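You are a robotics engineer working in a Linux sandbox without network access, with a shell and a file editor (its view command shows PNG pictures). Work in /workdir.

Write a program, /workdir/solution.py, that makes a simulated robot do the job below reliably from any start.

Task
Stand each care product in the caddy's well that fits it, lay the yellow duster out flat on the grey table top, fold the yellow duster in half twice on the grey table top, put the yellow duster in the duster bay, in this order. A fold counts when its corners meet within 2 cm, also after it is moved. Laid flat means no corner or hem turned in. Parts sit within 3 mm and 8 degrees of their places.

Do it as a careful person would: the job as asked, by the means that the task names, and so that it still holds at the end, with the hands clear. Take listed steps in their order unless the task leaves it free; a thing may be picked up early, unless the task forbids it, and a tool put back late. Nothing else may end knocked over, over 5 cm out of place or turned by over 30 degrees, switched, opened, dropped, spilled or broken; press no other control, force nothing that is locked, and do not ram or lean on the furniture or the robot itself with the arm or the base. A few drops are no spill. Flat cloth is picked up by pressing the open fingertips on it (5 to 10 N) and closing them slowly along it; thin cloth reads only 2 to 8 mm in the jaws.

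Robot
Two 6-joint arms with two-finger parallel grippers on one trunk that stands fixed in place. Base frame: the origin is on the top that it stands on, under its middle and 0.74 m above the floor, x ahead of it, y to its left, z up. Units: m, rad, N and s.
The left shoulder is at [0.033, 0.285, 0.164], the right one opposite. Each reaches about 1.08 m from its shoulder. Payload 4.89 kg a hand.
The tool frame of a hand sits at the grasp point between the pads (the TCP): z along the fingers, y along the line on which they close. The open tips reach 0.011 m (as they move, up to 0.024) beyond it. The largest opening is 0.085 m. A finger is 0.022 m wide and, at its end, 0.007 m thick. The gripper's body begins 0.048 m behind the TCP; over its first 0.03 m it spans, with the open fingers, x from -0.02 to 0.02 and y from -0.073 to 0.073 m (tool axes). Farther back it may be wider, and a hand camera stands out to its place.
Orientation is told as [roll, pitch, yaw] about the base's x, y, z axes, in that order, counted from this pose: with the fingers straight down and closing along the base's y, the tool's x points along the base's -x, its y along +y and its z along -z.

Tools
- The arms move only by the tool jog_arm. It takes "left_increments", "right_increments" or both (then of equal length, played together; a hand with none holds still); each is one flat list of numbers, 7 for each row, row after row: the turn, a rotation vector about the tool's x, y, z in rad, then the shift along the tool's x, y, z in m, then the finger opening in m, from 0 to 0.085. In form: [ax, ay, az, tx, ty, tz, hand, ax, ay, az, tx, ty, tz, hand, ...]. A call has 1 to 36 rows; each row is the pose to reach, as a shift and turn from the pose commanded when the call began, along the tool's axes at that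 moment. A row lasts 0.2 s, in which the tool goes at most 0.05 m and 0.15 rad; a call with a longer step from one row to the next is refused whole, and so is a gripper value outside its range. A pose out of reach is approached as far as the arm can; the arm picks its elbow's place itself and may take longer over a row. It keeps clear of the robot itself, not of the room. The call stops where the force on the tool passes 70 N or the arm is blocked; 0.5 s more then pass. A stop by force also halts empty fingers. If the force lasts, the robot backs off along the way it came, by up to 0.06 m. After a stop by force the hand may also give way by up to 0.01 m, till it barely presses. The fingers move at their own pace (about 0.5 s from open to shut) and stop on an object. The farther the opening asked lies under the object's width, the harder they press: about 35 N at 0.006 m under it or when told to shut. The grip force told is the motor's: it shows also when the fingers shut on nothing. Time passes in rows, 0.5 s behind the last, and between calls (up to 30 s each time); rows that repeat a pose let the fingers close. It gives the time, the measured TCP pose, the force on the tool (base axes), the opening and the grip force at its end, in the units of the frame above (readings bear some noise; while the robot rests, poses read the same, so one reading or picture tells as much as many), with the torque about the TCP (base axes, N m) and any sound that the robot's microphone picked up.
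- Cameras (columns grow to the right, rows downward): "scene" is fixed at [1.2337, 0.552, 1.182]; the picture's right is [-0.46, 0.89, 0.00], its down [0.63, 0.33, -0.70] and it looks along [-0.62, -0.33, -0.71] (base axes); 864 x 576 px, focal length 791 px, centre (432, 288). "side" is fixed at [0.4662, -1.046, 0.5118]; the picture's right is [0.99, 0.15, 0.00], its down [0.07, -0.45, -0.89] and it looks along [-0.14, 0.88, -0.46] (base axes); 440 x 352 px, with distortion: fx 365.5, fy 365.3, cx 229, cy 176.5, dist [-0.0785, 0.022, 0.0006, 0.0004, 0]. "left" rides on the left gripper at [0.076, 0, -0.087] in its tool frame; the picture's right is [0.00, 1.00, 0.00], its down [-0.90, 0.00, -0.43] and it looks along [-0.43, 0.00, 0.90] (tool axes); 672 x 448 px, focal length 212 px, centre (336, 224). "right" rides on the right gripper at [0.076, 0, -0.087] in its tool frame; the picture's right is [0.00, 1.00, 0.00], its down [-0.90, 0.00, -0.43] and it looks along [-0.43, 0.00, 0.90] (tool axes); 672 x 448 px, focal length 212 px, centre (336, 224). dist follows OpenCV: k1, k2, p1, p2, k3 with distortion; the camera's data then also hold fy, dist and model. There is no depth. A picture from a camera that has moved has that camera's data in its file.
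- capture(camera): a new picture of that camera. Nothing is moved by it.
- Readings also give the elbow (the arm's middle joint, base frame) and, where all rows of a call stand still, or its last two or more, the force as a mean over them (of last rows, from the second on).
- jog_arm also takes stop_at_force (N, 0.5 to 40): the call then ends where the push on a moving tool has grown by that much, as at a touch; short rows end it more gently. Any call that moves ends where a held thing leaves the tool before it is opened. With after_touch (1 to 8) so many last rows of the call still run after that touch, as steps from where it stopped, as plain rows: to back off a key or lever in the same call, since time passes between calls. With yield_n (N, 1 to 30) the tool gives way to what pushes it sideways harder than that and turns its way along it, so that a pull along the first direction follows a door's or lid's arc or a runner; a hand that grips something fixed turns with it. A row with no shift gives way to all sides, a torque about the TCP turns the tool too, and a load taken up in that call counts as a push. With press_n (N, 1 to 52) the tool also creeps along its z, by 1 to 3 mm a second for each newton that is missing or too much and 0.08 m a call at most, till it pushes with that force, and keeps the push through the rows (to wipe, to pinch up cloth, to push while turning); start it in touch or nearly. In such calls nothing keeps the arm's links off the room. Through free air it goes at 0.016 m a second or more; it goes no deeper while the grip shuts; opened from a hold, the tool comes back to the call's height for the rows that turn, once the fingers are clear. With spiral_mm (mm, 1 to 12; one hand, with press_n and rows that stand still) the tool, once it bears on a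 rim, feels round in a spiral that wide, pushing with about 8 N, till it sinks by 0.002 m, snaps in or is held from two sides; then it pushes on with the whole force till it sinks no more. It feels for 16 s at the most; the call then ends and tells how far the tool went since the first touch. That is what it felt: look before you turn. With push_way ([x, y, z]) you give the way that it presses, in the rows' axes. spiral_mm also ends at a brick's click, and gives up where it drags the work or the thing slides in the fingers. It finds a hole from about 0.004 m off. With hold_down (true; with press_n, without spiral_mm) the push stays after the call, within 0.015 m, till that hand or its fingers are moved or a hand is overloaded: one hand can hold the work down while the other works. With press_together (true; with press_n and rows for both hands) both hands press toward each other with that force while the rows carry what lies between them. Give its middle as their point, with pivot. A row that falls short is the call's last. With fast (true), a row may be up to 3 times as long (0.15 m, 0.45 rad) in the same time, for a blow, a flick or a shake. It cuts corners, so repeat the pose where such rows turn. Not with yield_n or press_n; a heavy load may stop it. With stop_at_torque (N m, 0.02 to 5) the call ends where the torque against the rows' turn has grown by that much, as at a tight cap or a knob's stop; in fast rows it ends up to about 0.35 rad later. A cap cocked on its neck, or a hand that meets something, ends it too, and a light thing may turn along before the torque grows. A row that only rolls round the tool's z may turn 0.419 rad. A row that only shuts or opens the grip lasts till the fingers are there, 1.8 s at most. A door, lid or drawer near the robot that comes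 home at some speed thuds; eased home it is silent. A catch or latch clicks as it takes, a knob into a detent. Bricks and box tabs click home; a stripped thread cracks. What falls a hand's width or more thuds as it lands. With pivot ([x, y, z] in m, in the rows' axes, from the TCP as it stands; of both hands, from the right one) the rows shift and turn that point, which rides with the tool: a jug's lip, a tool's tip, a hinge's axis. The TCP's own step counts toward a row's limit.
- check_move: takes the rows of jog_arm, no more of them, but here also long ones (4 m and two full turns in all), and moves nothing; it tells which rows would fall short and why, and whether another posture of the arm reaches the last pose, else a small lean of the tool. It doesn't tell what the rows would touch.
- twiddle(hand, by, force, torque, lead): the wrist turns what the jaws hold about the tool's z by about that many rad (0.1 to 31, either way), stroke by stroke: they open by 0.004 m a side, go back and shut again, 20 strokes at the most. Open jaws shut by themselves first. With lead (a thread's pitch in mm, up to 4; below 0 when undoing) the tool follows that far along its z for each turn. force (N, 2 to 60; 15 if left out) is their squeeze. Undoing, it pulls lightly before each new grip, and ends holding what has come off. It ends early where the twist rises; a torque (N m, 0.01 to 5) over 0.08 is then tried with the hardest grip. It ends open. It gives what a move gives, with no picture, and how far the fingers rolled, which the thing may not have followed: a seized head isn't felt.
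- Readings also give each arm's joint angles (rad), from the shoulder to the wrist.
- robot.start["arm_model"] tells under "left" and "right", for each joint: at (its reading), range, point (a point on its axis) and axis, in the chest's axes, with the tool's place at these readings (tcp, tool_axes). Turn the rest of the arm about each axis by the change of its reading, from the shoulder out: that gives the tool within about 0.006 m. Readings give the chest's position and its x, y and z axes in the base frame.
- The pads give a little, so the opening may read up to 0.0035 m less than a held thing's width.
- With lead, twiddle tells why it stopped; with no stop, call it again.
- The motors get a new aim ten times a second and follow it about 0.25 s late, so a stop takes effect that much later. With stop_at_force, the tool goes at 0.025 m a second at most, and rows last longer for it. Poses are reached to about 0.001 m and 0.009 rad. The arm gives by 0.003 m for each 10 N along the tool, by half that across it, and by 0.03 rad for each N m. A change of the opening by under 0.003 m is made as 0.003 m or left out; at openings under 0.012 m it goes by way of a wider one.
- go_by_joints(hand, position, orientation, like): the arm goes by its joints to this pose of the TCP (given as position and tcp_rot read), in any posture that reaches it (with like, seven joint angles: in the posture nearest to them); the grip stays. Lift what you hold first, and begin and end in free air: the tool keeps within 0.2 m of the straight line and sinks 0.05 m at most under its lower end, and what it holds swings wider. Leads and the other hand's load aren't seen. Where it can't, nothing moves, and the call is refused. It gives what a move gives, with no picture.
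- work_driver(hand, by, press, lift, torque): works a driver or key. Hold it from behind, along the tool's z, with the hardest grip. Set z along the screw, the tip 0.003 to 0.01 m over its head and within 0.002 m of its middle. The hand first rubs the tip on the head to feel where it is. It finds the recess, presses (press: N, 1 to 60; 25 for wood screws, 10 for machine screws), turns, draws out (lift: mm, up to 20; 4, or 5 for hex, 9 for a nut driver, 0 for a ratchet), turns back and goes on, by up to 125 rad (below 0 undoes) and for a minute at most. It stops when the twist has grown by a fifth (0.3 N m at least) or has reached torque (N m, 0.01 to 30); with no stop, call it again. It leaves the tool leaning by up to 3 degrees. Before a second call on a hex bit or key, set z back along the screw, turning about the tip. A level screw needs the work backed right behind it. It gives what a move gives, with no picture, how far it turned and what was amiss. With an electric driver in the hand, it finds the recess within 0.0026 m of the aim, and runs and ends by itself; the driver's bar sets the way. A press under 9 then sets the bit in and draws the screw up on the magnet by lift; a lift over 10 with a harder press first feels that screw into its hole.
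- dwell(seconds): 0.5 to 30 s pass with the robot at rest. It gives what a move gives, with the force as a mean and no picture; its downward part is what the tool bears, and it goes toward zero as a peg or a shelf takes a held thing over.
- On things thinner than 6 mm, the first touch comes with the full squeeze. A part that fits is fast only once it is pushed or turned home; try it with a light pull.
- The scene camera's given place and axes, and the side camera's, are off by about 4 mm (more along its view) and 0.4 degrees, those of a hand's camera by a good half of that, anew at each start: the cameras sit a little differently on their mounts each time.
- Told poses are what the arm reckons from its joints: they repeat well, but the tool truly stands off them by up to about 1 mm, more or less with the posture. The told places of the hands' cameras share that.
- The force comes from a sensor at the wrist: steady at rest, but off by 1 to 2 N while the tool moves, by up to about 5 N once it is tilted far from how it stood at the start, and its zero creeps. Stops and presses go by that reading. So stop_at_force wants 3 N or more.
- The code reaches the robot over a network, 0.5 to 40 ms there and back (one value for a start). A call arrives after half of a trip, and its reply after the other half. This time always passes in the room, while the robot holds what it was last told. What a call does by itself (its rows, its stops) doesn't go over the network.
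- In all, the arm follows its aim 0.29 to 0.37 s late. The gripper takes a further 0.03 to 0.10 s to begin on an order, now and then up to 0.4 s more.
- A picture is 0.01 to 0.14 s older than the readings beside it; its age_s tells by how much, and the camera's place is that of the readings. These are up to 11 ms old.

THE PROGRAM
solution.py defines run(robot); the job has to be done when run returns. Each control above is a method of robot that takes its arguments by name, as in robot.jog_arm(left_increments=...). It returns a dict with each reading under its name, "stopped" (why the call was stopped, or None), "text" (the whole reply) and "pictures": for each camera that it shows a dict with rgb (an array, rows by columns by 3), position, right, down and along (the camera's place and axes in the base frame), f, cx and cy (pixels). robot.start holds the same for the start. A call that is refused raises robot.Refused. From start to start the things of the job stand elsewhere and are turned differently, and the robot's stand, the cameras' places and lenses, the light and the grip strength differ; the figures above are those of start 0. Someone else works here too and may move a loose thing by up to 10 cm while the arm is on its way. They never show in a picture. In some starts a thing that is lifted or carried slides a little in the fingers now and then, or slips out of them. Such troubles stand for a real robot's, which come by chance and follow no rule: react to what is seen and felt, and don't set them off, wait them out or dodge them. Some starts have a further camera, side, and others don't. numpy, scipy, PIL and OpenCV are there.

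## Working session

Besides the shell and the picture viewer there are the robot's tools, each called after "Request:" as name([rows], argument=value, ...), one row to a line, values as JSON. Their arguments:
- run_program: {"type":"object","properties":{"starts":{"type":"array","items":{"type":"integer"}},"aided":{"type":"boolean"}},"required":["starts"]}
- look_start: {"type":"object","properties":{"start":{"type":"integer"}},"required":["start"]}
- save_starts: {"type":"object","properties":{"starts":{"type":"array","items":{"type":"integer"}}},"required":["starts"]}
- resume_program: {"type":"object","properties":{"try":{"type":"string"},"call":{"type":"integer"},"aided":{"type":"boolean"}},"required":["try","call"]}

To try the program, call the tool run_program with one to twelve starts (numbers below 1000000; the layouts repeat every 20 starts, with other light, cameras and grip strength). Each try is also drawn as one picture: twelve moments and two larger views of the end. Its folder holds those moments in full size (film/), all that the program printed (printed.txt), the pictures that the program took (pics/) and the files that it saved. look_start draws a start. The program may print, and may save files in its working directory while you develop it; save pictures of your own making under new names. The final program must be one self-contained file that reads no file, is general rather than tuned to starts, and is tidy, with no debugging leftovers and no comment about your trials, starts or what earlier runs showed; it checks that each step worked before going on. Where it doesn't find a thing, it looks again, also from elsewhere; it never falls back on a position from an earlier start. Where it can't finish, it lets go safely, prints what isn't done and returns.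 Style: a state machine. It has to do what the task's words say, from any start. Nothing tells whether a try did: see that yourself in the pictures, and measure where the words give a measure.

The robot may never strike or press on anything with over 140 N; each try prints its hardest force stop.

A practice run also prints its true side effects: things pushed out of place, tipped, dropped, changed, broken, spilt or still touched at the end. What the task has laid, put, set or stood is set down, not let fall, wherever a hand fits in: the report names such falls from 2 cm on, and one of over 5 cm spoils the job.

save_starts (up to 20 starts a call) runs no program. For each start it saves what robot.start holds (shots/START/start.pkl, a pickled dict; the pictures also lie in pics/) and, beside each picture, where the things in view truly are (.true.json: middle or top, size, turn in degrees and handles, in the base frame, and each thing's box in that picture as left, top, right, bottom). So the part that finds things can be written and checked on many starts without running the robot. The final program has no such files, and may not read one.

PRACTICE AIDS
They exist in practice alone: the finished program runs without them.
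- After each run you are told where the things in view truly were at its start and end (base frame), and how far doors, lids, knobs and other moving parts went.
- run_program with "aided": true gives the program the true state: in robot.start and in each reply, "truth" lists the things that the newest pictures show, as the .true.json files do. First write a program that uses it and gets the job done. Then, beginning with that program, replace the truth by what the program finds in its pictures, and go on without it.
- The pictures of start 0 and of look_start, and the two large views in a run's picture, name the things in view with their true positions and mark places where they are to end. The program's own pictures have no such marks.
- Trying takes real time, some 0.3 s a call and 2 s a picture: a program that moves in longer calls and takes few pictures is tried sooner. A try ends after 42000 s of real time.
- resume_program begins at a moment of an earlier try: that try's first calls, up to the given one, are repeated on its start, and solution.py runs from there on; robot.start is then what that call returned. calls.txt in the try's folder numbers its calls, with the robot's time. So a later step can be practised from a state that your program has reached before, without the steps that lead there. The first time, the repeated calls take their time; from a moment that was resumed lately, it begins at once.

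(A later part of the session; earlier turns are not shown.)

```bash
cd /workdir; cat src/70_stock*
```

```text
# ---------------------------------------------------------------- the steps for the products

CADDY_VIEWS = make_pose([[0.48, 0.33, 0.30], [0.42, 0.45, 0.40], [0.42, 0.20, 0.40]], 0.0, 0.15)
TABLE_VIEWS = np.array([[0.52, -0.28, 0.26, 0.0, 0.1, 0], [0.36, -0.28, 0.26, 0.0, 0.45, 0], [0.42, -0.10, 0.26, 0.3, 0.3, 0]])
SEARCH_POINTS = ((0.42, -0.15), (0.22, -0.15), (0.42, -0.42), (0.24, -0.40), (0.42, 0.15), (0.2, 0.12),
                 (0.42, 0.42), (0.24, 0.45), (0.08, -0.14), (0.08, 0.16))
SQUEEZE, LIFT = 0.005, 0.08
WELL_DEPTH = BLOCK_TOP - WELL_FLOOR


class ProductSteps:
    """The states that bring the products into their wells."""

    def __init__(self, hands, scene):
        self.hands, self.scene = hands, scene
        self.transfer = self.grip = None
        self.tries = Counter()

    def survey(self):
        hands, scene = self.hands, self.scene
        hands.parked["right"] = PARKING["right"][-1]
        for view in CADDY_VIEWS:
            hands.arrange({"left": view, "right": TABLE_VIEWS[0]}, [], lowest=0.16)
            caddy, met = find_caddy([scene.see("left")])
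            if met > 0.45:
                break
        else:
            raise Trouble("the caddy was not found")
        scene.caddy, pictures = caddy, [scene.see("right")]
        scene.calibrate("left")
        for view in TABLE_VIEWS[1:]:
            hands.arrange({"right": view}, scene.things())
            pictures.append(scene.see("right"))
        scene.calibrate("right")
        for picture in pictures:
            picture.remount(scene.mounts["right"])
        scene.table = find_table(pictures)
        scene.find(pictures)
        return State.SEARCH

    def search(self):
        """Look for the missing products: first where they were last seen, then all over the table."""
        scene, pictures = self.scene, []
        last = [scene.last_seen[kind][:2] for kind in scene.missing if kind in scene.last_seen][:1]
        for index, point in enumerate(3 * last + list(SEARCH_POINTS)):
            if not scene.missing:
                break
            try:
                pictures.append(scene.look_at(at_height(point, 0.0), 0.33, index if index < 3 * len(last) else 0))
            except Trouble:
                continue
            if norm(np.subtract(point, scene.caddy.origin[:2])) < 0.2:
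                scene.refit_caddy(pictures[-1])
            scene.review(pictures[-1])
            scene.find(pictures[-2:])
            scene.find(pictures[-2:], math.pi / 2)
            if last and index == 2:
                for tilt, rise in ((math.pi / 2, 0.012), (1.15, 0), (0.75, 0), (0.35, 0), (math.pi / 2, 0.028)):
                    scene.find(pictures, tilt, rise, slack=1.0)
        scene.given_up += scene.missing
        return State.CHOOSE

    def choose(self):
        """Plan the next transfer: into a well if that is possible, else to a free spot."""
        hands, scene = self.hands, self.scene
        if scene.missing:
            return State.SEARCH
        hands.choose_parking(scene.things())
        waiting = [scene.loose[kind] for kind in KINDS if kind in scene.loose and self.tries[kind] < 10]
        waiting.sort(key=lambda product: product.upright)
        if not waiting:
            return State.CHECK_WELLS
        for product in waiting:
            kind, things = product.kind, scene.things(product.kind)
            seat = scene.caddy.seat(kind)
            self.transfer = None
            if product.upright and self.leaves_room(seat, waiting):
                self.transfer = plan_transfer(hands, product, [seat], things)
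            if not self.transfer and self.tries[kind, "moved"] < 3:
                self.transfer = plan_transfer(hands, product, scene.free_spots(product), things)
            if self.transfer:
                self.tries[kind] += 1
                return State.PICK
        if hands.out_of_reach:
            hands.out_of_reach.clear()
            return State.CHOOSE
        return State.CHECK_WELLS

    def leaves_room(self, seat, waiting):
        """Whether the lower products can still be put in their wells once this one is in."""
        caddy = self.scene.caddy
        things = [caddy, seat, *map(caddy.seat, self.scene.seated)]
        lower = [caddy.seat(other.kind) for other in waiting if KINDS.index(other.kind) < KINDS.index(seat.kind)]
        return all(any(best_hold(self.hands, "left", other, lean, PLACE_PLAY, things) for lean in STANDING_LEANS[:3])
                   for other in lower)

    def locate(self, product, pictures):
        """Fit the product to be picked to the newest pictures; None if it is not there."""
        scene = self.scene
        score, fitted = rated(pictures, product, scene.products(product.kind), slack=float(not product.upright))
        if score < DOUBTFUL + 0.03:
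            scene.forget(product.kind)
            return None
        scene.note(fitted)
        return fitted

    def pick(self):
        hands, scene, transfer = self.hands, self.scene, self.transfer
        hand, product, kind = transfer.hand, transfer.product, transfer.product.kind
        opening = roomy_opening(hands, hand, transfer.pick, kind, scene.things(kind))
        hover = moved(transfer.pick, (0, 0, hover_rise(product)))
        hands.arrange({hand: hover}, scene.things(), {hand: opening})

        earlier = [] if product.upright else list(scene.recent)[-2:]
        picture = scene.see(hand)
        scene.review(picture)
        fitted = self.locate(product, earlier + [picture])
        if scene.missing:
            scene.find([picture])
            return State.CHOOSE
        pose = self.regripped(hand, fitted, transfer.pick)
        column = np.linspace(pose, hover, 4)
        if norm(fitted.middle - product.middle) > 0.008 or hands.gap(hand, column, opening, scene.things(kind)).min() < -0.002:
            return State.CHOOSE

        if hands.move({hand: [moved(pose, z=hover[2] - 0.02), pose]}, stop_at_force=6):
            if hands.pose(hand)[2] > pose[2] + 0.004:
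                scene.forget(kind)
                raise Trouble(f"the hand met something on its way to the {kind.name}")
        fitted = self.locate(fitted, [scene.see(hand)] + ([] if product.upright else [picture]))
        if not fitted:
            raise Trouble(f"the {kind.name} is not between the fingers")
        error = self.regripped(hand, fitted, pose) - hands.pose(hand)
        if product.upright and (norm(error[:2]) > 0.002 or abs(error[3]) > 0.04):
            hands.go({hand: hands.aim[hand] + error * (1, 1, 0, 1, 0, 0)})

        hands.grip({hand: kind.width - SQUEEZE})
        self.grip = Grip.of(fitted, hands.pose(hand))
        self.grip.foot[1] = 0.0
        scene.forget(kind)
        hands.load[hand] = self.grip.balls
        if not self.holding():
            raise Trouble(f"the {kind.name} was not gripped")
        return State.CARRY

    def regripped(self, hand, product, pose):
        """The planned grip, moved to where the product turned out to be."""
        yaw = pose[3]
        if product.kind.square or not product.upright:
            yaw += wrap(product.yaw - yaw, math.pi / 2 if product.upright else math.pi)
        return grip_pose(product, yaw, self.transfer.lean)

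    def holding(self):
        return self.grip is not None and -0.0045 < self.hands.width(self.transfer.hand) - self.grip.kind.width < 0.004

    def go_holding(self, path):
        self.hands.go({self.transfer.hand: path})
        if not self.holding():
            raise Trouble(f"the {self.grip.kind.name} has slipped")

    def carry(self):
        hands, scene, transfer = self.hands, self.scene, self.transfer
        hand, goal = transfer.hand, transfer.goal
        for_well = goal.origin[2] > 0
        lifted = moved(hands.aim[hand], (0, 0, LIFT + (0.0 if transfer.product.upright else 0.04)))
        over = self.grip.pose(at_height(goal.origin, 0.125 if for_well else LIFT), transfer.place[3])
        if self.grip.product(hands.aim[hand]).origin[2] < 0.07:
            self.go_holding(lifted)
        way = hands.route(hand, over, scene.things(), lowest=min(hands.aim[hand][2], over[2]))
        if way is None:
            hands.out_of_reach.append((hand, over))
            raise Trouble(f"no clear way for the {goal.kind.name}")
        self.go_holding(way)
        return State.INSERT if for_well else State.SET_DOWN

    def measure_grip(self):
        """See how the product sits in the fingers now; gives the picture and the product."""
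        hand = self.transfer.hand
        picture, pose = self.scene.see(hand), self.hands.pose(hand)
        met, product = fit_held(picture, self.grip.product(pose), self.scene.products())
        if met > 0.5:
            self.grip = Grip.of(product, pose)
        return picture, self.grip.product(pose)

    def aim_at(self, foot, yaw):
        """The aim that brings the held product upright onto this point, as the hand now reads."""
        hand = self.transfer.hand
        return self.hands.aim[hand] + self.grip.pose(foot, yaw) - self.hands.pose(hand)

    def insert(self):
        hands, scene, transfer = self.hands, self.scene, self.transfer
        hand, kind, yaw = transfer.hand, self.grip.kind, transfer.place[3]
        picture, held = self.measure_grip()
        scene.refit_caddy(picture, [held])
        if norm(scene.caddy.seat(kind).origin - transfer.goal.origin) > 0.006:
            return self.redirect([scene.caddy.seat(kind)])
        for attempt in range(3):
            self.go_holding(self.aim_at(at_height(scene.caddy.seat(kind).origin, BLOCK_TOP + 0.028), yaw))
            picture, held = self.measure_grip()
            if not scene.refit_caddy(picture, [held]):
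                raise Trouble("the wells do not show")
            if kind.square:
                yaw += wrap(scene.caddy.yaw - yaw, math.pi / 2)
            home = self.aim_at(scene.caddy.seat(kind).origin, yaw)
            if self.lower_into_well(home):
                return self.let_go()
        raise Trouble(f"the {kind.name} does not go into its well")

    def lower_into_well(self, home):
        """Lower the product until it bears on something, feel for the well if that is the rim."""
        hands, hand = self.hands, self.transfer.hand
        down = (-UP @ tool_axes(home)).tolist()

        def height():
            if not self.holding():
                raise Trouble(f"the {self.grip.kind.name} has slipped")
            return hands.pose(hand)[2] - home[2]

        self.go_holding(moved(home, (0, 0, WELL_DEPTH + 0.014)))
        hands.move({hand: moved(home, (0, 0, -0.008))}, stop_at_force=8)
        if height() > 0.013:
            hands.play({hand: [hands.aim[hand]] * 2}, press_n=8, spiral_mm=3, push_way=down)
        if 0.005 < height() < 0.017:
            hands.play({hand: [hands.aim[hand]] * 5}, press_n=14, push_way=down)
        return height() < 0.013

    def set_down(self):
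        hands, hand, goal = self.hands, self.transfer.hand, self.transfer.goal
        self.tries[goal.kind, "moved"] += 1
        self.measure_grip()
        home = self.aim_at(goal.origin, self.transfer.place[3])
        self.go_holding(moved(home, (0, 0, 0.02)))
        hands.move({hand: moved(home, (0, 0, -0.012))}, stop_at_force=5)
        return self.let_go()

    def let_go(self):
        """Open the hand, draw it up, and see that the product stands where it was put."""
        hands, scene, hand, kind = self.hands, self.scene, self.transfer.hand, self.grip.kind
        product = self.grip.product(hands.pose(hand))
        in_well = scene.caddy.footprint(product.origin) < 0
        hands.grip({hand: min(OPEN, kind.width + PLACE_PLAY)})
        self.grip = hands.load[hand] = None
        scene.note(scene.caddy.seat(kind) if in_well else Product(kind, at_height(product.origin, 0.0), product.yaw))
        hands.go({hand: moved(hands.aim[hand], (0, 0, 0.11))})
        picture = scene.see(hand)
        if in_well:
            scene.refit_caddy(picture)
        scene.review(picture)
        return State.CHOOSE

    def redirect(self, goals):
        """Give the held product another goal, the first of these that can be reached."""
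        for goal in goals:
            place = best_hold(self.hands, self.transfer.hand, goal, self.grip.lean, PLACE_PLAY, self.scene.things())
            if place:
                self.transfer = replace(self.transfer, goal=goal, place=place[1])
                return State.CARRY
        raise Trouble(f"no place for the {self.grip.kind.name}")

    def recover(self):
        """After trouble: stand a product that is still held on the table, or look for one that fell."""
        hands, scene = self.hands, self.scene
        if self.holding():
            return self.redirect(scene.free_spots(self.grip.product(hands.pose(self.transfer.hand))))
        if self.grip:
            scene.last_seen[self.grip.kind] = hands.pose(self.transfer.hand)[:3]
            self.release_crooked(self.transfer.hand)
        self.grip, hands.load = None, dict.fromkeys(HANDS)
        hands.rise(0.17)
        scene.recent = deque(list(scene.recent)[-4:], maxlen=8)
        return State.CHOOSE if scene.table is not None else State.SURVEY

    def release_crooked(self, hand):
        """Set down and let go what sits in the fingers in some unplanned way."""
        hands = self.hands
        if hands.width(hand) > hands.opening[hand] + 0.002 and hands.reading[f"{hand}_gripper_force"] > 5:
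            hands.move({hand: moved(hands.aim[hand], z=0.01)}, stop_at_force=5)
            hands.grip({hand: min(OPEN, hands.width(hand) + 0.02)})

    def check_wells(self):
        """Look at the caddy aslant and see that each product stands in its well."""
        scene = self.scene
        self.tries["check"] += 1
        picture = scene.look_at(scene.caddy.to_base(0.05 * UP), 0.27, self.tries["check"])
        scene.refit_caddy(picture)
        scene.review(picture)
        return State.SEARCH if scene.missing and self.tries["check"] < 4 else State.INSPECT
```

```bash
cd /workdir; cat src/80_duster* src/90_job*
```

```text
# ---------------------------------------------------------------- the steps for the duster

CLOTH_IN_JAWS, WIDE_SWEEP, STROKE_FORCE = 0.0011, 0.06, 3.0
VIEW_DISTANCES = (0.48, 0.40, 0.32)


def corner_likeness(corner):
    return min(corner.lengths.min(), 0.06) + 0.2 * min(corner.lengths.max(), 0.12) - 0.15 * abs(corner.angle - math.pi / 2)


def hem_flaws(outline, a, b):
    """How little the outline from one corner to another looks like a whole, clean hem."""
    along = unit(b.place - a.place)
    beyond = -((outline.points - a.place) @ across(along)).min()
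    better, worse = sorted(abs(corner.angle - math.pi / 2) for corner in (a, b))
    bends = np.arccos(np.clip([a.edges[0] @ along, -b.edges[1] @ along], -1, 1))
    return (abs(norm(b.place - a.place) - SIDE) / 0.018 + better / 0.2 + worse / 0.5
            + max(beyond - 0.004, 0) / 0.012 + bends.sum() / 0.35)


class DusterSteps:
    """The states that lay the duster flat, fold it and stow it."""

    def __init__(self, hands, scene):
        self.hands, self.scene, self.map = hands, scene, TableMap()
        self.outline = self.expected = self.plan = None
        self.tip = self.crease = None
        self.folds, self.stowed = 0, False
        self.moves = []

    @property
    def space(self):
        return Workspace(self.scene.table, self.scene.caddy)

    def find(self):
        """Look down on the duster until all of it is in view."""
        scene = self.scene
        places = [self.space.middle if self.expected is None else self.expected]
        places += [np.array(point) for point in ((0.36, -0.2), (0.36, 0.15), (0.40, 0.42), (0.36, -0.45))]
        distance, best = VIEW_DISTANCES[self.folds], None
        for _ in range(6):
            place = places.pop(0)
            picture = scene.look_at(at_height(np.maximum(place, (0.3, -0.45)), 0.0), distance)
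            outline, distance = self.map.outline(picture, scene.caddy), VIEW_DISTANCES[0]
            if outline and outline.cut < 0.01 and norm(outline.middle - place) < 0.1:
                return outline
            if outline and best is None:
                places.insert(0, outline.middle)
            elif outline or not places:
                return outline or best
            best = outline or best
        return best

    def inspect(self):
        """See how the duster lies, and choose what to do with it next."""
        self.hands.choose_parking(self.scene.things())
        outline = self.outline = self.find()
        if outline is None:
            raise Trouble("the duster was not found")
        self.expected = outline.middle
        if self.folds and not self.folded_well(outline):
            self.folds = 0
        if self.folds == 2:
            self.stowed = self.in_bay(outline)
            return State.FINISH if self.stowed else State.STOW
        if self.folds == 1 or self.lies_flat(outline):
            return State.FOLD
        return self.next_to_unfold(outline)

    def lies_flat(self, outline):
        return (outline.sides.min() > SIDE - 0.015 and outline.area > 0.96 * SIDE ** 2 and outline.dent < 0.008
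                and self.scene.caddy.footprint(outline.points).min() > 0.005)

    def folded_well(self, outline):
        """Whether the outline is that of a half or a quarter whose corners meet."""
        wanted = SIDE / 2 * np.array([1, 1, 2, 2] if self.folds == 1 else [1, 1, 1, 1])
        off = np.sort(outline.sides) - wanted
        return -0.025 < off.min() and off.max() < 0.018 and outline.dent < 0.016

    def in_bay(self, outline):
        caddy = self.scene.caddy
        local = (at_height(outline.points, 0.0) - caddy.origin) @ caddy.axes
        return bool((np.abs(local[:, :2] - BAY_MIDDLE) < BAY_HALF).all())

    def next_to_unfold(self, outline):
        share = outline.area / SIDE ** 2
        last, before = self.moves[-1] if self.moves else (None, 0.0)
        stuck = last is State.SPREAD and share < min(before + 0.03, 0.8)
        if not stuck and self.hems()[0][0] < (4.0 if share < 0.65 else 6.0 if share < 0.8 else 12.0):
            state = State.SPREAD
        elif last is State.HANG and self.tip is not None and norm(outline.points - self.tip).max() > 0.28:
            state = State.KITE
        else:
            state = State.HANG
        self.moves.append((state, share))
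        return state

    def hems(self):
        """The pairs of corners as (flaws, first, second), the most hem-like first."""
        pairs = [(hem_flaws(self.outline, a, b), a, b) for a, b in itertools.permutations(self.outline.corners, 2)]
        return sorted(pairs, key=lambda pair: pair[0]) + [(np.inf, None, None)]

    def hang(self):
        """Lift the duster by one corner and lay it out lengthwise, which brings out a second corner."""
        corners = sorted(self.outline.corners, key=lambda corner: -corner_likeness(corner))
        tries = sum(state is State.HANG for state, _ in self.moves)
        pinches = [Pinch.of_hem(corner.place, corner.inward, WIDE_SWEEP) for corner in corners]
        pinches += [Pinch.of_hem(point, self.outline.inward(point), WIDE_SWEEP) for point in self.outline.points[::60]]
        skipped = int(tries > 2 and tries % 2 == 1)
        self.tip = None
        self.carry([(cost + 3 * rank, ways) for rank, pinch in enumerate(pinches[skipped:])
                    for cost, ways in self.space.hangs(pinch)])
        self.tip = self.release_hem()
        self.expected = self.tip + (0, 0.15)
        return State.INSPECT

    def kite(self):
        """Lift the duster by the corner that it hung from and by a point one hem's length from there."""
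        outline = self.outline
        first = outline.points[np.argmin(norm(outline.points - self.tip - 0.03 * unit(self.tip - outline.middle)))]
        axis, reach = unit(outline.middle - first), norm(outline.points - first)
        aside = np.abs((outline.points - first) @ across(axis))
        second = outline.points[np.argmax(np.where(reach > min(0.29, reach.max() - 0.03), aside, -1))]
        pinches = [Pinch.of_hem(point, outline.inward(point), WIDE_SWEEP) for point in (first, second)]
        body = across(unit(second - first))
        self.carry(list(self.space.spreads(pinches, (body, -body), SIDE - SWEEP)))
        self.expected = (self.space.middle[0], self.release_hem()[1])
        return State.INSPECT

    def corner_pinch(self, corner, along, body):
        if corner.angle < 1.2:
            return Pinch.of_hem(corner.place, corner.inward)
        point = corner.place + INSET * along
        line = point + np.arange(-0.01, 0.04, 0.001)[:, None] * body
        return Pinch.of_hem(line[np.argmax(self.outline.distance(line) < 0)], body)

    def spread(self):
        """Lift the duster by both ends of a hem and lay it out."""
        options = []
        for flaws, a, b in self.hems()[:-1][:3]:
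            along = unit(b.place - a.place)
            body = across(along)
            pinches = [self.corner_pinch(a, along, body), self.corner_pinch(b, -along, body)]
            options += [(cost + flaws, ways) for cost, ways in self.space.spreads(pinches, [body], SIDE - SWEEP - FLAP)]
        self.carry(options)
        self.expected = (self.space.middle[0], self.release_hem()[1])
        return State.INSPECT

    def fold(self):
        """Lift the duster by its middle line, so that the corners hang together, and lay it down double."""
        frame, options = self.outline.frame, []
        middles = (frame + np.roll(frame, -1, 0)) / 2
        headings = [((1, 0), 0), ((0, 1), 1), ((-1, 0), 1.5)] if self.folds == 0 else [((0, 1), 0), ((1, 0), 1.5)]
        for side in range(2):
            if self.outline.sides[side] > 0.75 * SIDE:
                for (heading, extra), bow in itertools.product(headings, (FOLD_BOW, FOLD_BOW / 2)):
                    ways = self.space.folds(middles[side::2], [heading], bow)
                    options += [(cost + extra + 2 * (FOLD_BOW - bow), pinches) for cost, pinches in ways]
        self.carry(options)
        self.crease = self.outward(next(iter(self.plan)))
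        self.expected = self.release_fold() - 0.05 * self.crease
        self.folds += 1
        return State.INSPECT

    def stow(self):
        """Draw the duster into the bay by the middle of its second fold."""
        frame = self.outline.frame
        ends = np.array([frame, np.roll(frame, -1, 0)])
        inwards = across(unit(ends[1] - ends[0]))
        side = np.argmin(inwards @ self.crease)
        self.carry(list(self.space.stows(ends[:, side].mean(0), inwards[side])))
        self.crease = self.scene.caddy.axes[:2, 1]
        self.expected = self.release_fold() - 0.03 * self.crease
        return State.INSPECT

    def carry(self, options):
        """Pinch up the duster and take it along the way of the best of these options."""
        hands, things = self.hands, self.scene.things()
        plan = best_plan(hands, options, things)
        if not plan:
            raise Trouble("the duster cannot be reached")
        hands.arrange({hand: poses[0] for hand, (_, poses) in plan.items()}, things,
                      {hand: pinch.opening for hand, (pinch, _) in plan.items()})
        hand, (pinch, _) = next(iter(plan.items()))
        if not self.still_there(self.scene.see(hand), pinch.place):
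            raise Trouble("the duster has been moved")
        self.plan = plan
        self.sweep()
        if not all(map(self.holds, plan)):
            raise Trouble("the duster was not pinched")
        hands.go({hand: poses[3:6] for hand, (_, poses) in plan.items()}, 0.04)
        if not any(map(self.holds, plan)):
            raise Trouble("the duster has slipped")
        self.lay()

    def lay(self):
        self.hands.go({hand: poses[6:] for hand, (_, poses) in self.plan.items()}, 0.028)

    def still_there(self, picture, place):
        """Whether the cloth around a place still lies as its outline says."""
        points = place + spread_out(*2 * [np.arange(-0.09, 0.091, 0.01)])[:, :2]
        yellow, seen = self.map.yellow(picture, self.scene.caddy, points)
        outside = self.outline.distance(points)
        clear = seen & (np.abs(outside) > 0.008)
        return (yellow != (outside < 0))[clear].sum() <= 0.2 * clear.sum()

    def holds(self, hand):
        return self.hands.width(hand) > CLOTH_IN_JAWS

    def sweep(self):
        """Press the open fingertips on the cloth and close them slowly along it."""
        hands = self.hands
        shares = np.clip(np.arange(-1, 10) / 8, 0, 1)
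        rows, openings = {}, {}
        for hand, (pinch, poses) in self.plan.items():
            openings[hand] = pinch.opening * (1 - shares)
            rows[hand] = poses[1] + shares[:, None] * (poses[2] - poses[1])
            short = TIP - np.array([tip_length(opening) for opening in openings[hand]])
            rows[hand][:, :3] += short[:, None] * tool_axes(poses[1])[:, 2] + 0.003 * UP
        hands.go({hand: rows[hand][0] for hand in rows})
        hands.play(rows, openings, press_n=PINCH_FORCE)

    def outward(self, hand):
        pinch = self.plan[hand][0]
        return -turned(pinch.inward, pinch.way[-1, 3])

    def release_hem(self):
        """Tuck the held hem's flap forward, and stroke the gathered cloth out flat as the fingers open."""
        hands, outward = self.hands, {hand: self.outward(hand) for hand in self.plan}
        hands.go({hand: moved(hands.aim[hand], (*-0.016 * outward[hand], -0.013)) for hand in outward}, 0.01)
        shares = np.array([0, 0, 0.25, 0.5, 0.75, 1])[:, None]
        hands.play({hand: hands.aim[hand] + shares * make_pose(at_height(0.022 * outward[hand], 0.0)) for hand in outward},
                   press_n=STROKE_FORCE)
        return self.stroke_open({hand: 0.5 * way for hand, way in outward.items()})

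    def stroke_open(self, drifts):
        """Open the fingers as far as they swept, pressing lightly; each hand drifts by this share of the opening."""
        hands, rows, openings = self.hands, {}, {}
        for hand, drift in drifts.items():
            openings[hand] = np.clip(np.arange(-1, 8) / 6, 0, 1) * (self.plan[hand][0].opening + 0.002)
            rows[hand] = np.array([moved(hands.aim[hand], (*opening * drift, tip_length(opening) - TIP))
                                   for opening in openings[hand]])
        hands.play(rows, openings, press_n=STROKE_FORCE)
        return self.withdraw()

    def release_fold(self):
        hands = self.hands
        hands.play({hand: [hands.aim[hand]] * 4 for hand in self.plan}, dict.fromkeys(self.plan, (0.01, 0.015, 0.02, 0.02)))
        return self.withdraw()

    def withdraw(self):
        """Draw the open hands back along their fingers; gives the point between them."""
        hands, aims = self.hands, {hand: self.hands.aim[hand] for hand in self.plan}
        self.plan = None
        hands.go({hand: moved(aim, -0.08 * tool_axes(aim)[:, 2]) for hand, aim in aims.items()}, 0.03)
        return np.mean(list(aims.values()), 0)[:2]

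    def recover(self):
        """After trouble: set down cloth that is still held, let go and rise."""
        hands = self.hands
        if self.plan:
            held = [hand for hand in self.plan if self.holds(hand) and hands.aim[hand][2] > TIP + 0.02]
            if held:
                hands.move({hand: moved(hands.aim[hand], z=TIP + WALL_TOP + 0.005) for hand in held})
            hands.grip({hand: pinch.opening for hand, (pinch, _) in self.plan.items()})
        self.plan = None
        hands.rise(0.14)
        return State.INSPECT


# ---------------------------------------------------------------- the job


class State(Enum):
    SURVEY = auto()
    SEARCH = auto()
    CHOOSE = auto()
    PICK = auto()
    CARRY = auto()
    INSERT = auto()
    SET_DOWN = auto()
    CHECK_WELLS = auto()
    RECOVER_PRODUCT = auto()
    INSPECT = auto()
    HANG = auto()
    KITE = auto()
    SPREAD = auto()
    FOLD = auto()
    STOW = auto()
    RECOVER_DUSTER = auto()
    FINISH = auto()


class Job:
    """Runs the states; each one checks its own step and names the next."""

    VISITS = {State.SURVEY: 3, State.INSPECT: 45, State.RECOVER_PRODUCT: 25, State.RECOVER_DUSTER: 20}

    def __init__(self, robot):
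        self.hands = Hands(robot)
        self.scene = Scene(self.hands)
        products = self.products = ProductSteps(self.hands, self.scene)
        duster = self.duster = DusterSteps(self.hands, self.scene)
        self.product_steps = {
            State.SURVEY: products.survey, State.SEARCH: products.search, State.CHOOSE: products.choose,
            State.PICK: products.pick, State.CARRY: products.carry, State.INSERT: products.insert,
            State.SET_DOWN: products.set_down, State.CHECK_WELLS: products.check_wells,
            State.RECOVER_PRODUCT: products.recover}
        self.duster_steps = {
            State.INSPECT: duster.inspect, State.HANG: duster.hang, State.KITE: duster.kite,
            State.SPREAD: duster.spread, State.FOLD: duster.fold, State.STOW: duster.stow,
            State.RECOVER_DUSTER: duster.recover}

    def step(self, state):
        try:
            return {**self.product_steps, **self.duster_steps}[state]()
        except Trouble as trouble:
            print(f"{state.name.lower()}: {trouble}")
            return State.RECOVER_PRODUCT if state in self.product_steps else State.RECOVER_DUSTER

    def run(self):
        state, visits = State.SURVEY, Counter()
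        while state is not State.FINISH and visits[state] < self.VISITS.get(state, 80):
            visits[state] += 1
            state = self.step(state)
        self.finish()

    def finish(self):
        """Leave the hands empty and clear, and say what is not done."""
        hands, scene = self.hands, self.scene
        try:
            if self.products.grip:
                self.products.release_crooked(self.products.transfer.hand)
                hands.load = dict.fromkeys(HANDS)
            self.duster.recover()
            hands.arrange({}, scene.things())
        except Trouble as trouble:
            print(f"finish: {trouble}")
        undone = [f"the {kind.name} is not in its well" for kind in KINDS if kind not in scene.seated]
        if not self.duster.stowed:
            undone.append("the duster is not " + ("in its bay" if self.duster.folds == 2 else "folded and in its bay"))
        print("Not done: " + "; ".join(undone) if undone else "Done.")


def run(robot):
    Job(robot).run()
```

```bash
cd /workdir; cat exp/dev.py exp/res.py exp/f2.py exp/mock.py exp/t_ways.py; cat corners.py seq.py caps.py
```

```text
# ======== development wrapper
import pickle, os, re, traceback
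LOGF=open('log.txt','a'); TRUTH={}; D=dict(n=0,state='start',tag='',t=0.0,calls=0)
START=int((re.findall(r'start(\d+)',os.getcwd()) or [0])[-1])
def fmt(x):
    if isinstance(x,(np.ndarray,float,np.floating)): return str(np.round(x,4).tolist())
    if isinstance(x,Product): return '%s@%s y%.2f t%.2f'%(x.kind.name,fmt(x.origin),x.yaw,x.tilt)
    if isinstance(x,Kind): return x.name
    if isinstance(x,(list,tuple)): return '['+', '.join(map(fmt,x))+']'
    return str(x)
def log(*a): LOGF.write('[%.1f c%d] '%(D['t'],D['calls'])+' '.join(map(fmt,a))+'\n'); LOGF.flush()
def print(*a): log('PRINT',*a); __import__('builtins').print(*a)
NAMES={'beeswax tin':'beeswax tin','paint pot':'touch-up paint pot','filler stick':'wax filler stick','scratch pen':'scratch pen','glue bottle':'glue bottle','oil bottle':'oak oil bottle','wax brush':'wax brush'}
_call=Hands.call
def call(H,name,**a):
    r=_call(H,name,**a); D['t']=H.reading['time']; D['calls']+=1
    for t in r.get('truth') or []: TRUTH[t['name']]=t
    if name=='capture':
        cam=a['camera']; p=dict(r['pictures'][cam]); D['n']+=1; tag=(D['state']+('_'+D['tag'] if D['tag'] else '')).replace(' ','_')
        arms=joined(*(whole(H.arm[h].body(H.pose(h),min(max(H.width(h),0),OPEN))) for h in HANDS))
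        p.update(cam=cam,tag=tag,truth=dict(TRUTH),poses={h:H.pose(h) for h in HANDS},widths={h:H.width(h) for h in HANDS},time=D['t'],arms=arms,mount=JOB.scene.mounts.get(cam),marks=None)
        p['png']=cv2.imencode('.png',p.pop('rgb')[:,:,::-1])[1]
        pickle.dump(p,open('cap_%03d_%s.pkl'%(D['n'],tag),'wb')); log('  cap',D['n'],cam,tag)
    elif name=='jog_arm':
        hs=[h for h in HANDS if h+'_increments' in a]; o={k:v for k,v in a.items() if 'increments' not in k}
        log('  jog',len(a[hs[0]+'_increments'])//7,o or '',r['stopped'] or '',*[x for h in hs for x in (h[0],H.pose(h),'w',float(H.width(h)),'F',np.round(H.reading[h+'_wrist_force'],1))])
    return r
Hands.call=call
def snap(cam,tag):
    D['tag']=tag; JOB.hands.call('capture',camera=cam); D['tag']=''
def traced_fn(owner,name,show):
    f=getattr(owner,name) if owner else globals()[name]
    def g(*a,**k):
        t=time.process_time(); r=f(*a,**k); s=show(r,*a)
        if s is not None: log(' ',name,'%.1fs'%(time.process_time()-t),*s)
        return r
    setattr(owner,name,g) if owner else globals().__setitem__(name,g)
def truth_of(kind):
    t=TRUTH.get(NAMES[kind.name]); return t and (t['centre'],t['foot_top_z'],t['tilt'])
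traced_fn(Scene,'note',lambda r,s,p:(p,'true',truth_of(p.kind)))
traced_fn(Scene,'forget',lambda r,s,k:None)
traced_fn(Scene,'find',lambda r,s,*a:(a[1:],'missing',s.missing))
traced_fn(Scene,'refit_caddy',lambda r,s,*a:(r,s.caddy.origin,s.caddy.yaw))
traced_fn(None,'calibrate',lambda r,*a:(r[0].origin,r[1]*1000,r[2]))
traced_fn(None,'find_table',lambda r,*a:(r,))
traced_fn(None,'fit_held',lambda r,*a:(r[0],r[1],'true',truth_of(r[1].kind)))
traced_fn(None,'plan_transfer',lambda r,*a:(a[1].kind,r and (r.cost,r.hand,r.lean,r.pick,r.place)))
traced_fn(ProductSteps,'locate',lambda r,s,p,*a:(p,'->',r))
traced_fn(Scene,'review',lambda r,s,*a:('missing',s.missing) if s.missing else None)
traced_fn(None,'best_plan',lambda r,*a:(r and [(h,p.place,p.inward,p.lean,q[2],q[-1]) for h,(p,q) in r.items()],))
traced_fn(DusterSteps,'still_there',lambda r,*a:None if r else (r,))
def show_outline(o,*a):
    d=TRUTH.get('yellow duster',{})
    if not o: return (None,)
    c=np.array(d.get('own_corners',np.zeros((4,3))))
    return ('area %.3f cut %.2f'%(o.area/SIDE**2,o.cut),'sides',(o.sides*1000).round(),'dent',round(o.dent*1000),'corners',[(k.place.round(3),round(math.degrees(k.angle))) for k in o.corners],'TRUE',d.get('lies_open'),d.get('top_z'),c,'pairs',(np.sort(norm(c[:,None]-c)[np.triu_indices(4,1)])*1000).round())
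traced_fn(DusterSteps,'find',show_outline)
traced_fn(DusterSteps,'next_to_unfold',lambda r,s,*a:(r.name,[float(h[0]) for h in s.hems()[:3]]))
_step=Job.step
def step(job,state):
    D['state']=state.name.lower(); log('STATE',state.name)
    try: return _step(job,state)
    except Exception:
        log('CRASH',traceback.format_exc()); D['crashes']=D.get('crashes',0)+1
        if D['crashes']>3: return State.FINISH
        return State.RECOVER_PRODUCT if state in job.product_steps else State.RECOVER_DUSTER
Job.step=step
_lay=DusterSteps.lay; _withdraw=DusterSteps.withdraw
def lay(s):
    snap('scene','hanging'); _lay(s)
    for h in s.plan: snap(h,'laid')
def withdraw(s):
    hs=list(s.plan); r=_withdraw(s)
    for h in hs: snap(h,'up')
    return r
DusterSteps.lay=lay; DusterSteps.withdraw=withdraw
def run(robot):
    global JOB
    for t in robot.start.get('truth') or []: TRUTH[t['name']]=t
    JOB=Job(robot); JOB.run(); D['state']='end'; snap('scene','')
# resume harness: SRC names the run that tells caddy, table and mounts
import glob
class Wrapped:
    def __init__(s,robot):
        s.r=robot; s.Refused=robot.Refused; s.start=dict(robot.start)
        o=pickle.load(open('/workdir/shots/%d/start.pkl'%(START%20),'rb'))
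        for key in o:
            if key not in s.start: s.start[key]=o[key]
    def __getattr__(s,n): return getattr(s.r,n)
def restore(robot,src,folds=0,crease=None,expected=None):
    global JOB
    JOB=Job(Wrapped(robot)); sc=JOB.scene; L=open('/workdir/runs/%s/log.txt'%src).read().splitlines()
    t=[l for l in L if ' find_table ' in l][-1]; sc.table=np.array(eval(t[t.index('[['):]))
    t=[l for l in L if 'refit_caddy' in l][-1].split('s ',1)[1].split(' ',1)[1]; sc.caddy=Caddy(np.array(eval(t[:t.index(']')+1])),float(t.split()[-1]))
    for f in sorted(glob.glob('/workdir/runs/%s/cap_*.pkl'%src))[20:60]:
        c=pickle.load(open(f,'rb'))
        if c['cam'] in HANDS: sc.mounts[c['cam']]=c['mount']
    sc.seated=list(KINDS); d=JOB.duster; d.folds=folds; d.crease=None if crease is None else np.array(crease,float); d.expected=expected
    D['t']=JOB.hands.reading['time']; log('RESTORED',sc.caddy.origin,sc.caddy.yaw,sc.table,sc.mounts)
    return JOB
def go_on(state,until=99):
    for _ in range(until):
        if state is State.FINISH: break
        state=JOB.step(state)
    return state
def side(tag):
    for cam in ('scene','side'):
        try: snap(cam,tag)
        except Trouble: D['tag']=''
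RUN=int(re.findall(r'(\d+)_start',os.getcwd())[-1]); V=(0,2)[RUN%2]
STOW_DEPTH=.034
if V==0: Workspace.stows=stows2
_fw=DusterSteps.folded_well
def folded_well(s,o): log('FOLDED?',s.folds,_fw(s,o)); return True
DusterSteps.folded_well=folded_well
def lay(s):
    side('hanging'); H=s.hands
    for h in s.plan: snap(h,'hanging')
    _lay(s); side('laid')
    for h in s.plan: snap(h,'laid')
DusterSteps.lay=lay
_sweep=DusterSteps.sweep
def sweep(s):
    if V==0: _sweep(s)
    else:
        H=s.hands; (h,(p,P)),=s.plan.items(); f=np.clip(np.arange(-1,10)/8,0,1); w=p.opening*(1-f); rows=[]
        sgn=1 if tool_axes(P[1])[:2,1]@p.inward<0 else -1
        for x,b in zip(w,np.arcsin(np.minimum(.005/np.maximum(w,.001),.3))):
            q=P[1].copy(); q[5]=sgn*b
            if tool_axes(q)[:2,2]@p.inward<0: q[5]*=-1
            q[:3]=at_height(p.place-p.inward*x/2*math.cos(b),.004+x/2*math.sin(b)+.007*math.sin(b))-tip_length(x)*tool_axes(q)[:,2]; rows.append(q)
        H.go({h:rows[0]}); H.play({h:np.array(rows)},{h:w},press_n=7,push_way=(-UP@tool_axes(rows[0])).tolist())
    side('pinched'); snap('left','pinched')
DusterSteps.sweep=sweep
def run(robot):
    restore(robot,'008_start1',2,(0,1),np.array([.375,-.06])); log('VARIANT',V); go_on(State.INSPECT,3); D['state']='end'; side('')
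import os,sys,glob,pickle,numpy as np,tools,cv2
os.makedirs('/tmp/mock_start4',exist_ok=True); os.chdir('/tmp/mock_start4'); os.system('rm -f *')
exec(compile(open('/workdir/solution.py').read(),'solution.py','exec'),globals())
class Robot:
    class Refused(Exception): pass
    def __init__(s,k):
        s.start=pickle.load(open(f'/workdir/shots/{k}/start.pkl','rb')); s.r={q:v for q,v in s.start.items() if q!='pictures'}; s.pic=None
    def jog_arm(s,**a):
        for h in HANDS:
            if h+'_increments' not in a: continue
            R=np.reshape(a[h+'_increments'],(-1,7)); assert 1<=len(R)<=36
            Q=np.vstack([np.zeros(7),R]); rot=Rotation.from_rotvec(Q[:,:3])
            assert norm(np.diff(Q[:,3:6],axis=0)).max()<=.05 and (rot[:-1].inv()*rot[1:]).magnitude().max()<=.15,(h,R)
            r,p,y=s.r[h+'_tcp_rot']; A=tool_axes(make_pose((0,0,0),y,p,r)); s.r[h+'_position']=s.r[h+'_position']+A@R[-1,3:6]
            s.r[h+'_tcp_rot']=Rotation.from_matrix(A@rot[-1].as_matrix()@FINGERS_DOWN).as_euler('ZYX')[::-1]; s.r[h+'_width']=max(R[-1,6],.002)
        s.r['time']+=.5+.2*len(R); return dict(s.r,stopped=None)
    def capture(s,camera): return dict(s.r,stopped=None,pictures={camera:s.pic})
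time.sleep=lambda t:None
rb=Robot(4); JOB=Job(rb); sc=JOB.scene; du=JOB.duster
cs=tools.caps('/workdir/runs/007_start4','look'); t=cs[0]['truth']['oak caddy']
sc.caddy=Caddy(at_height(np.array(t['centre'][:2])-(.105,0),0.),0.); top=sc.caddy.origin[:2]-(.03,.33); sc.table=np.array([top-TABLE_SIZE/2,top+TABLE_SIZE/2]); sc.seated=list(KINDS)
Job.step=lambda j,st:(log('STATE',st.name),_step(j,st))[1]
def rect(m,size):
    return Outline((np.abs(MAP-m)<np.array(size)/2).all(-1),np.zeros(MAP_SHAPE,bool))
for c in cs:
    rb.pic=c; TRUTH.update(c['truth']); st=JOB.step(State.INSPECT); print(st,JOB.step(st))
DusterSteps.still_there=lambda *a:True
for k in range(6):
    du.outline=rect((.38,0),(.32,.32)); print(JOB.step(State.SPREAD))
du.outline=rect((.38,0),(.32,.32)); print(JOB.step(State.FOLD),du.crease,du.expected)
du.outline=rect((.38,0),(.16,.32)); print(JOB.step(State.FOLD),du.crease,du.expected)
du.outline=rect((.38,0),(.16,.16)); print(JOB.step(State.STOW),du.crease,du.expected,du.in_bay(rect(du.expected,(.16,.16))))
JOB.finish()
import glob,pickle,json,numpy as np,time,math
exec(compile(''.join(open(f).read() for f in sorted(glob.glob('/workdir/src/[0-5]*.py'))),'src','exec'),globals())
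class R: pass
for k in range(20):
    r=R(); r.start=pickle.load(open(f'/workdir/shots/{k}/start.pkl','rb')); H=Hands(r)
    T={t['name']:t for f in glob.glob(f'/workdir/shots/{k}/**/*.true.json',recursive=True) for t in json.load(open(f))['things']}
    top=np.array(T['grey table top']['top'][:2]) if 'grey table top' in T else np.array(T['oak caddy']['centre'][:2])-(.135,.33); table=np.array([top-TABLE_SIZE/2,top+TABLE_SIZE/2])
    cad=Caddy(at_height(top+(0.03,0.33),0.),0.); things=[cad]+[cad.seat(q) for q in KINDS]; H.choose_parking(things)
    W=Workspace(table,cad); m=W.middle; out=[]
    def cost(O):
        for c,p in sorted(O,key=lambda o:o[0]):
            if plan_pinches(H,p,things): return '%.1f'%c
        return ' - '
    x,y=np.eye(2)
    for nm,ax,half in (('f1',x,.16),('f1',y,.16),('f2',x,.08),('f2',y,.08)):
        ends=[m-half*ax,m+half*ax]; s=across(ax)
        out.append(nm+('x' if ax[0] else 'y')+':'+' '.join('/'.join(cost(list(W.folds(ends,[h],b))) for b in (0,.6)) for h in (s,-s)))
    out.append('stow '+' '.join(cost(list(W.stows(m+.08*h,-h))) for h in (y,x,-x)))
    print(k,m.round(2),' | '.join(out),flush=True)
import sys,glob,pickle,numpy as np
for spec in sys.argv[1:]:
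  run,*r=spec.split(':'); lo,hi=map(int,r[0].split('-')) if r else (0,999); last=None
  for f in sorted(glob.glob('runs/%s/cap_*.pkl'%run.replace('_','_start'))):
    n=int(f.split('cap_')[1][:3])
    if not lo<=n<=hi: continue
    c=pickle.load(open(f,'rb')); k=np.array(c['truth']['yellow duster']['own_corners'])*1000
    if c['tag']==last: continue
    last=c['tag']; d=np.linalg.norm(k[:,None]-k,axis=-1)
    print(run,n,c['tag'],k.mean(0).round().astype(int),(k-k.mean(0)).round().astype(int).tolist(),'max',d.max().round(),'top',c['truth']['yellow duster']['top_z'])
"""seq.py run starts first n res: the duster before each action, with the pinches that followed"""
import sys,glob,tools,cv2,numpy as np,re
def actions(run):
    A=[]; last=None; state=None
    for l in open(run+'/log.txt'):
        m=re.search(r'cap (\d+) \w+ inspect',l)
        if m: last=int(m[1])
        if ' STATE ' in l: state=l.split()[-1]
        if state=='INSPECT' and re.search(r'\]   find ',l): A.append(dict(cap=last,line=l,pinch=[],state='',var='',note=''))
        if not A: continue
        if ' STATE ' in l and state not in('INSPECT','RECOVER_DUSTER') and not A[-1]['state']: A[-1]['state']=state
        if 'VARIANT' in l: A[-1]['var']=l.split('VARIANT')[1].split()[0]
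        if 'PRINT' in l: A[-1]['note']='!'
        if 'best_plan' in l and 'None' not in l: A[-1]['pinch']=eval(l.split('s ',1)[1].replace('left','"l"').replace('right','"r"'))
    return A
if __name__=='__main__':
  pre=sys.argv[1]; starts=sys.argv[2].split(','); first=int(sys.argv[3]); n=int(sys.argv[4]); res=float(sys.argv[5]); cols=int(sys.argv[6]) if len(sys.argv)>6 else n
  ims=[];lab=[]
  for s in starts:
    run=f'runs/{pre}_start{s}'; A=actions(run); A=A[first:][:n]; cs={int(c['file'].split('cap_')[1][:3]):c for c in tools.caps(run,'inspect')}
    for a in A:
        c=cs[a['cap']]; d=c['truth']['yellow duster']; m=np.array(d['centre']); x0,y0=m[0]-.215,m[1]-.25
        T=tools.rect(c,x0,x0+.43,y0,y0+.50,.002,res).copy(); U=lambda p:tuple(np.array([(p[1]-y0)/res,(p[0]-x0)/res]).round().astype(int))
        for i,p in enumerate(d['own_corners']): cv2.circle(T,U(p),2,(0,0,255),-1); cv2.putText(T,str(i),tuple(np.add(U(p),3)),0,.4,(0,0,255),1)
        for h,p,w,*_ in a['pinch']: cv2.line(T,U(p),U(np.subtract(p,np.multiply(w,.05))),(255,0,0),2)
        ims.append(T); lab.append('%s#%d %.2f %s%s%s'%(s,a['cap'],d['lies_open'],a['state'][:2],a['var'],a['note']))
    for _ in range(n-len(A)): ims.append(np.zeros((9,9,3),'u1')); lab.append('')
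  tools.grid(ims,cols,'v/g.png',lab,1)
"""caps.py cols scale run:a-b ... : captures with true duster corners"""
import sys,glob,tools,cv2,numpy as np,pickle
ims=[];lab=[]
for spec in sys.argv[3:]:
    run,rng=spec.split(':'); ns=[n for r in rng.split(',') for n in range(int(r.split('-')[0]),int(r.split('-')[-1])+1)]
    for n in ns:
      for f in glob.glob('runs/%s/cap_%03d_*.pkl'%(run.replace('_','_start'),n)):
        c=pickle.load(open(f,'rb')); im=cv2.imdecode(c['png'],1)[:,:,::-1].copy(); d=c['truth'].get('yellow duster'); s=float(sys.argv[2])
        if c['cam']=='scene': m=tools.proj(c,np.add(d['centre'],(0,0,.02))); k=1.15
        elif 'inspect' in c['tag']: m=tools.proj(c,d['centre']); k=1.0
        else: m=np.array([336,215]); k=.8
        k*=s; W,H=int(300*s),int(230*s); A=np.array([[k,0,W/2-k*m[0]],[0,k,H/2-k*m[1]]]); im=cv2.warpAffine(im,A,(W,H),flags=cv2.INTER_CUBIC)
        for i,p in enumerate(d['own_corners']):
            if (np.array(p)-c['position'])@c['along']>0.01:
                u=(A@np.r_[tools.proj(c,p),1]).round().astype(int); cv2.circle(im,tuple(u),2,(0,0,255),-1); cv2.putText(im,str(i),tuple(u+3),0,.45,(0,0,255),1)
        ims.append(im); lab.append('%s#%d %s %s'%(run[4:],n,c['tag'],c['cam'][0]))
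tools.grid(ims,int(sys.argv[1]),'v/g.png',lab,1)
```

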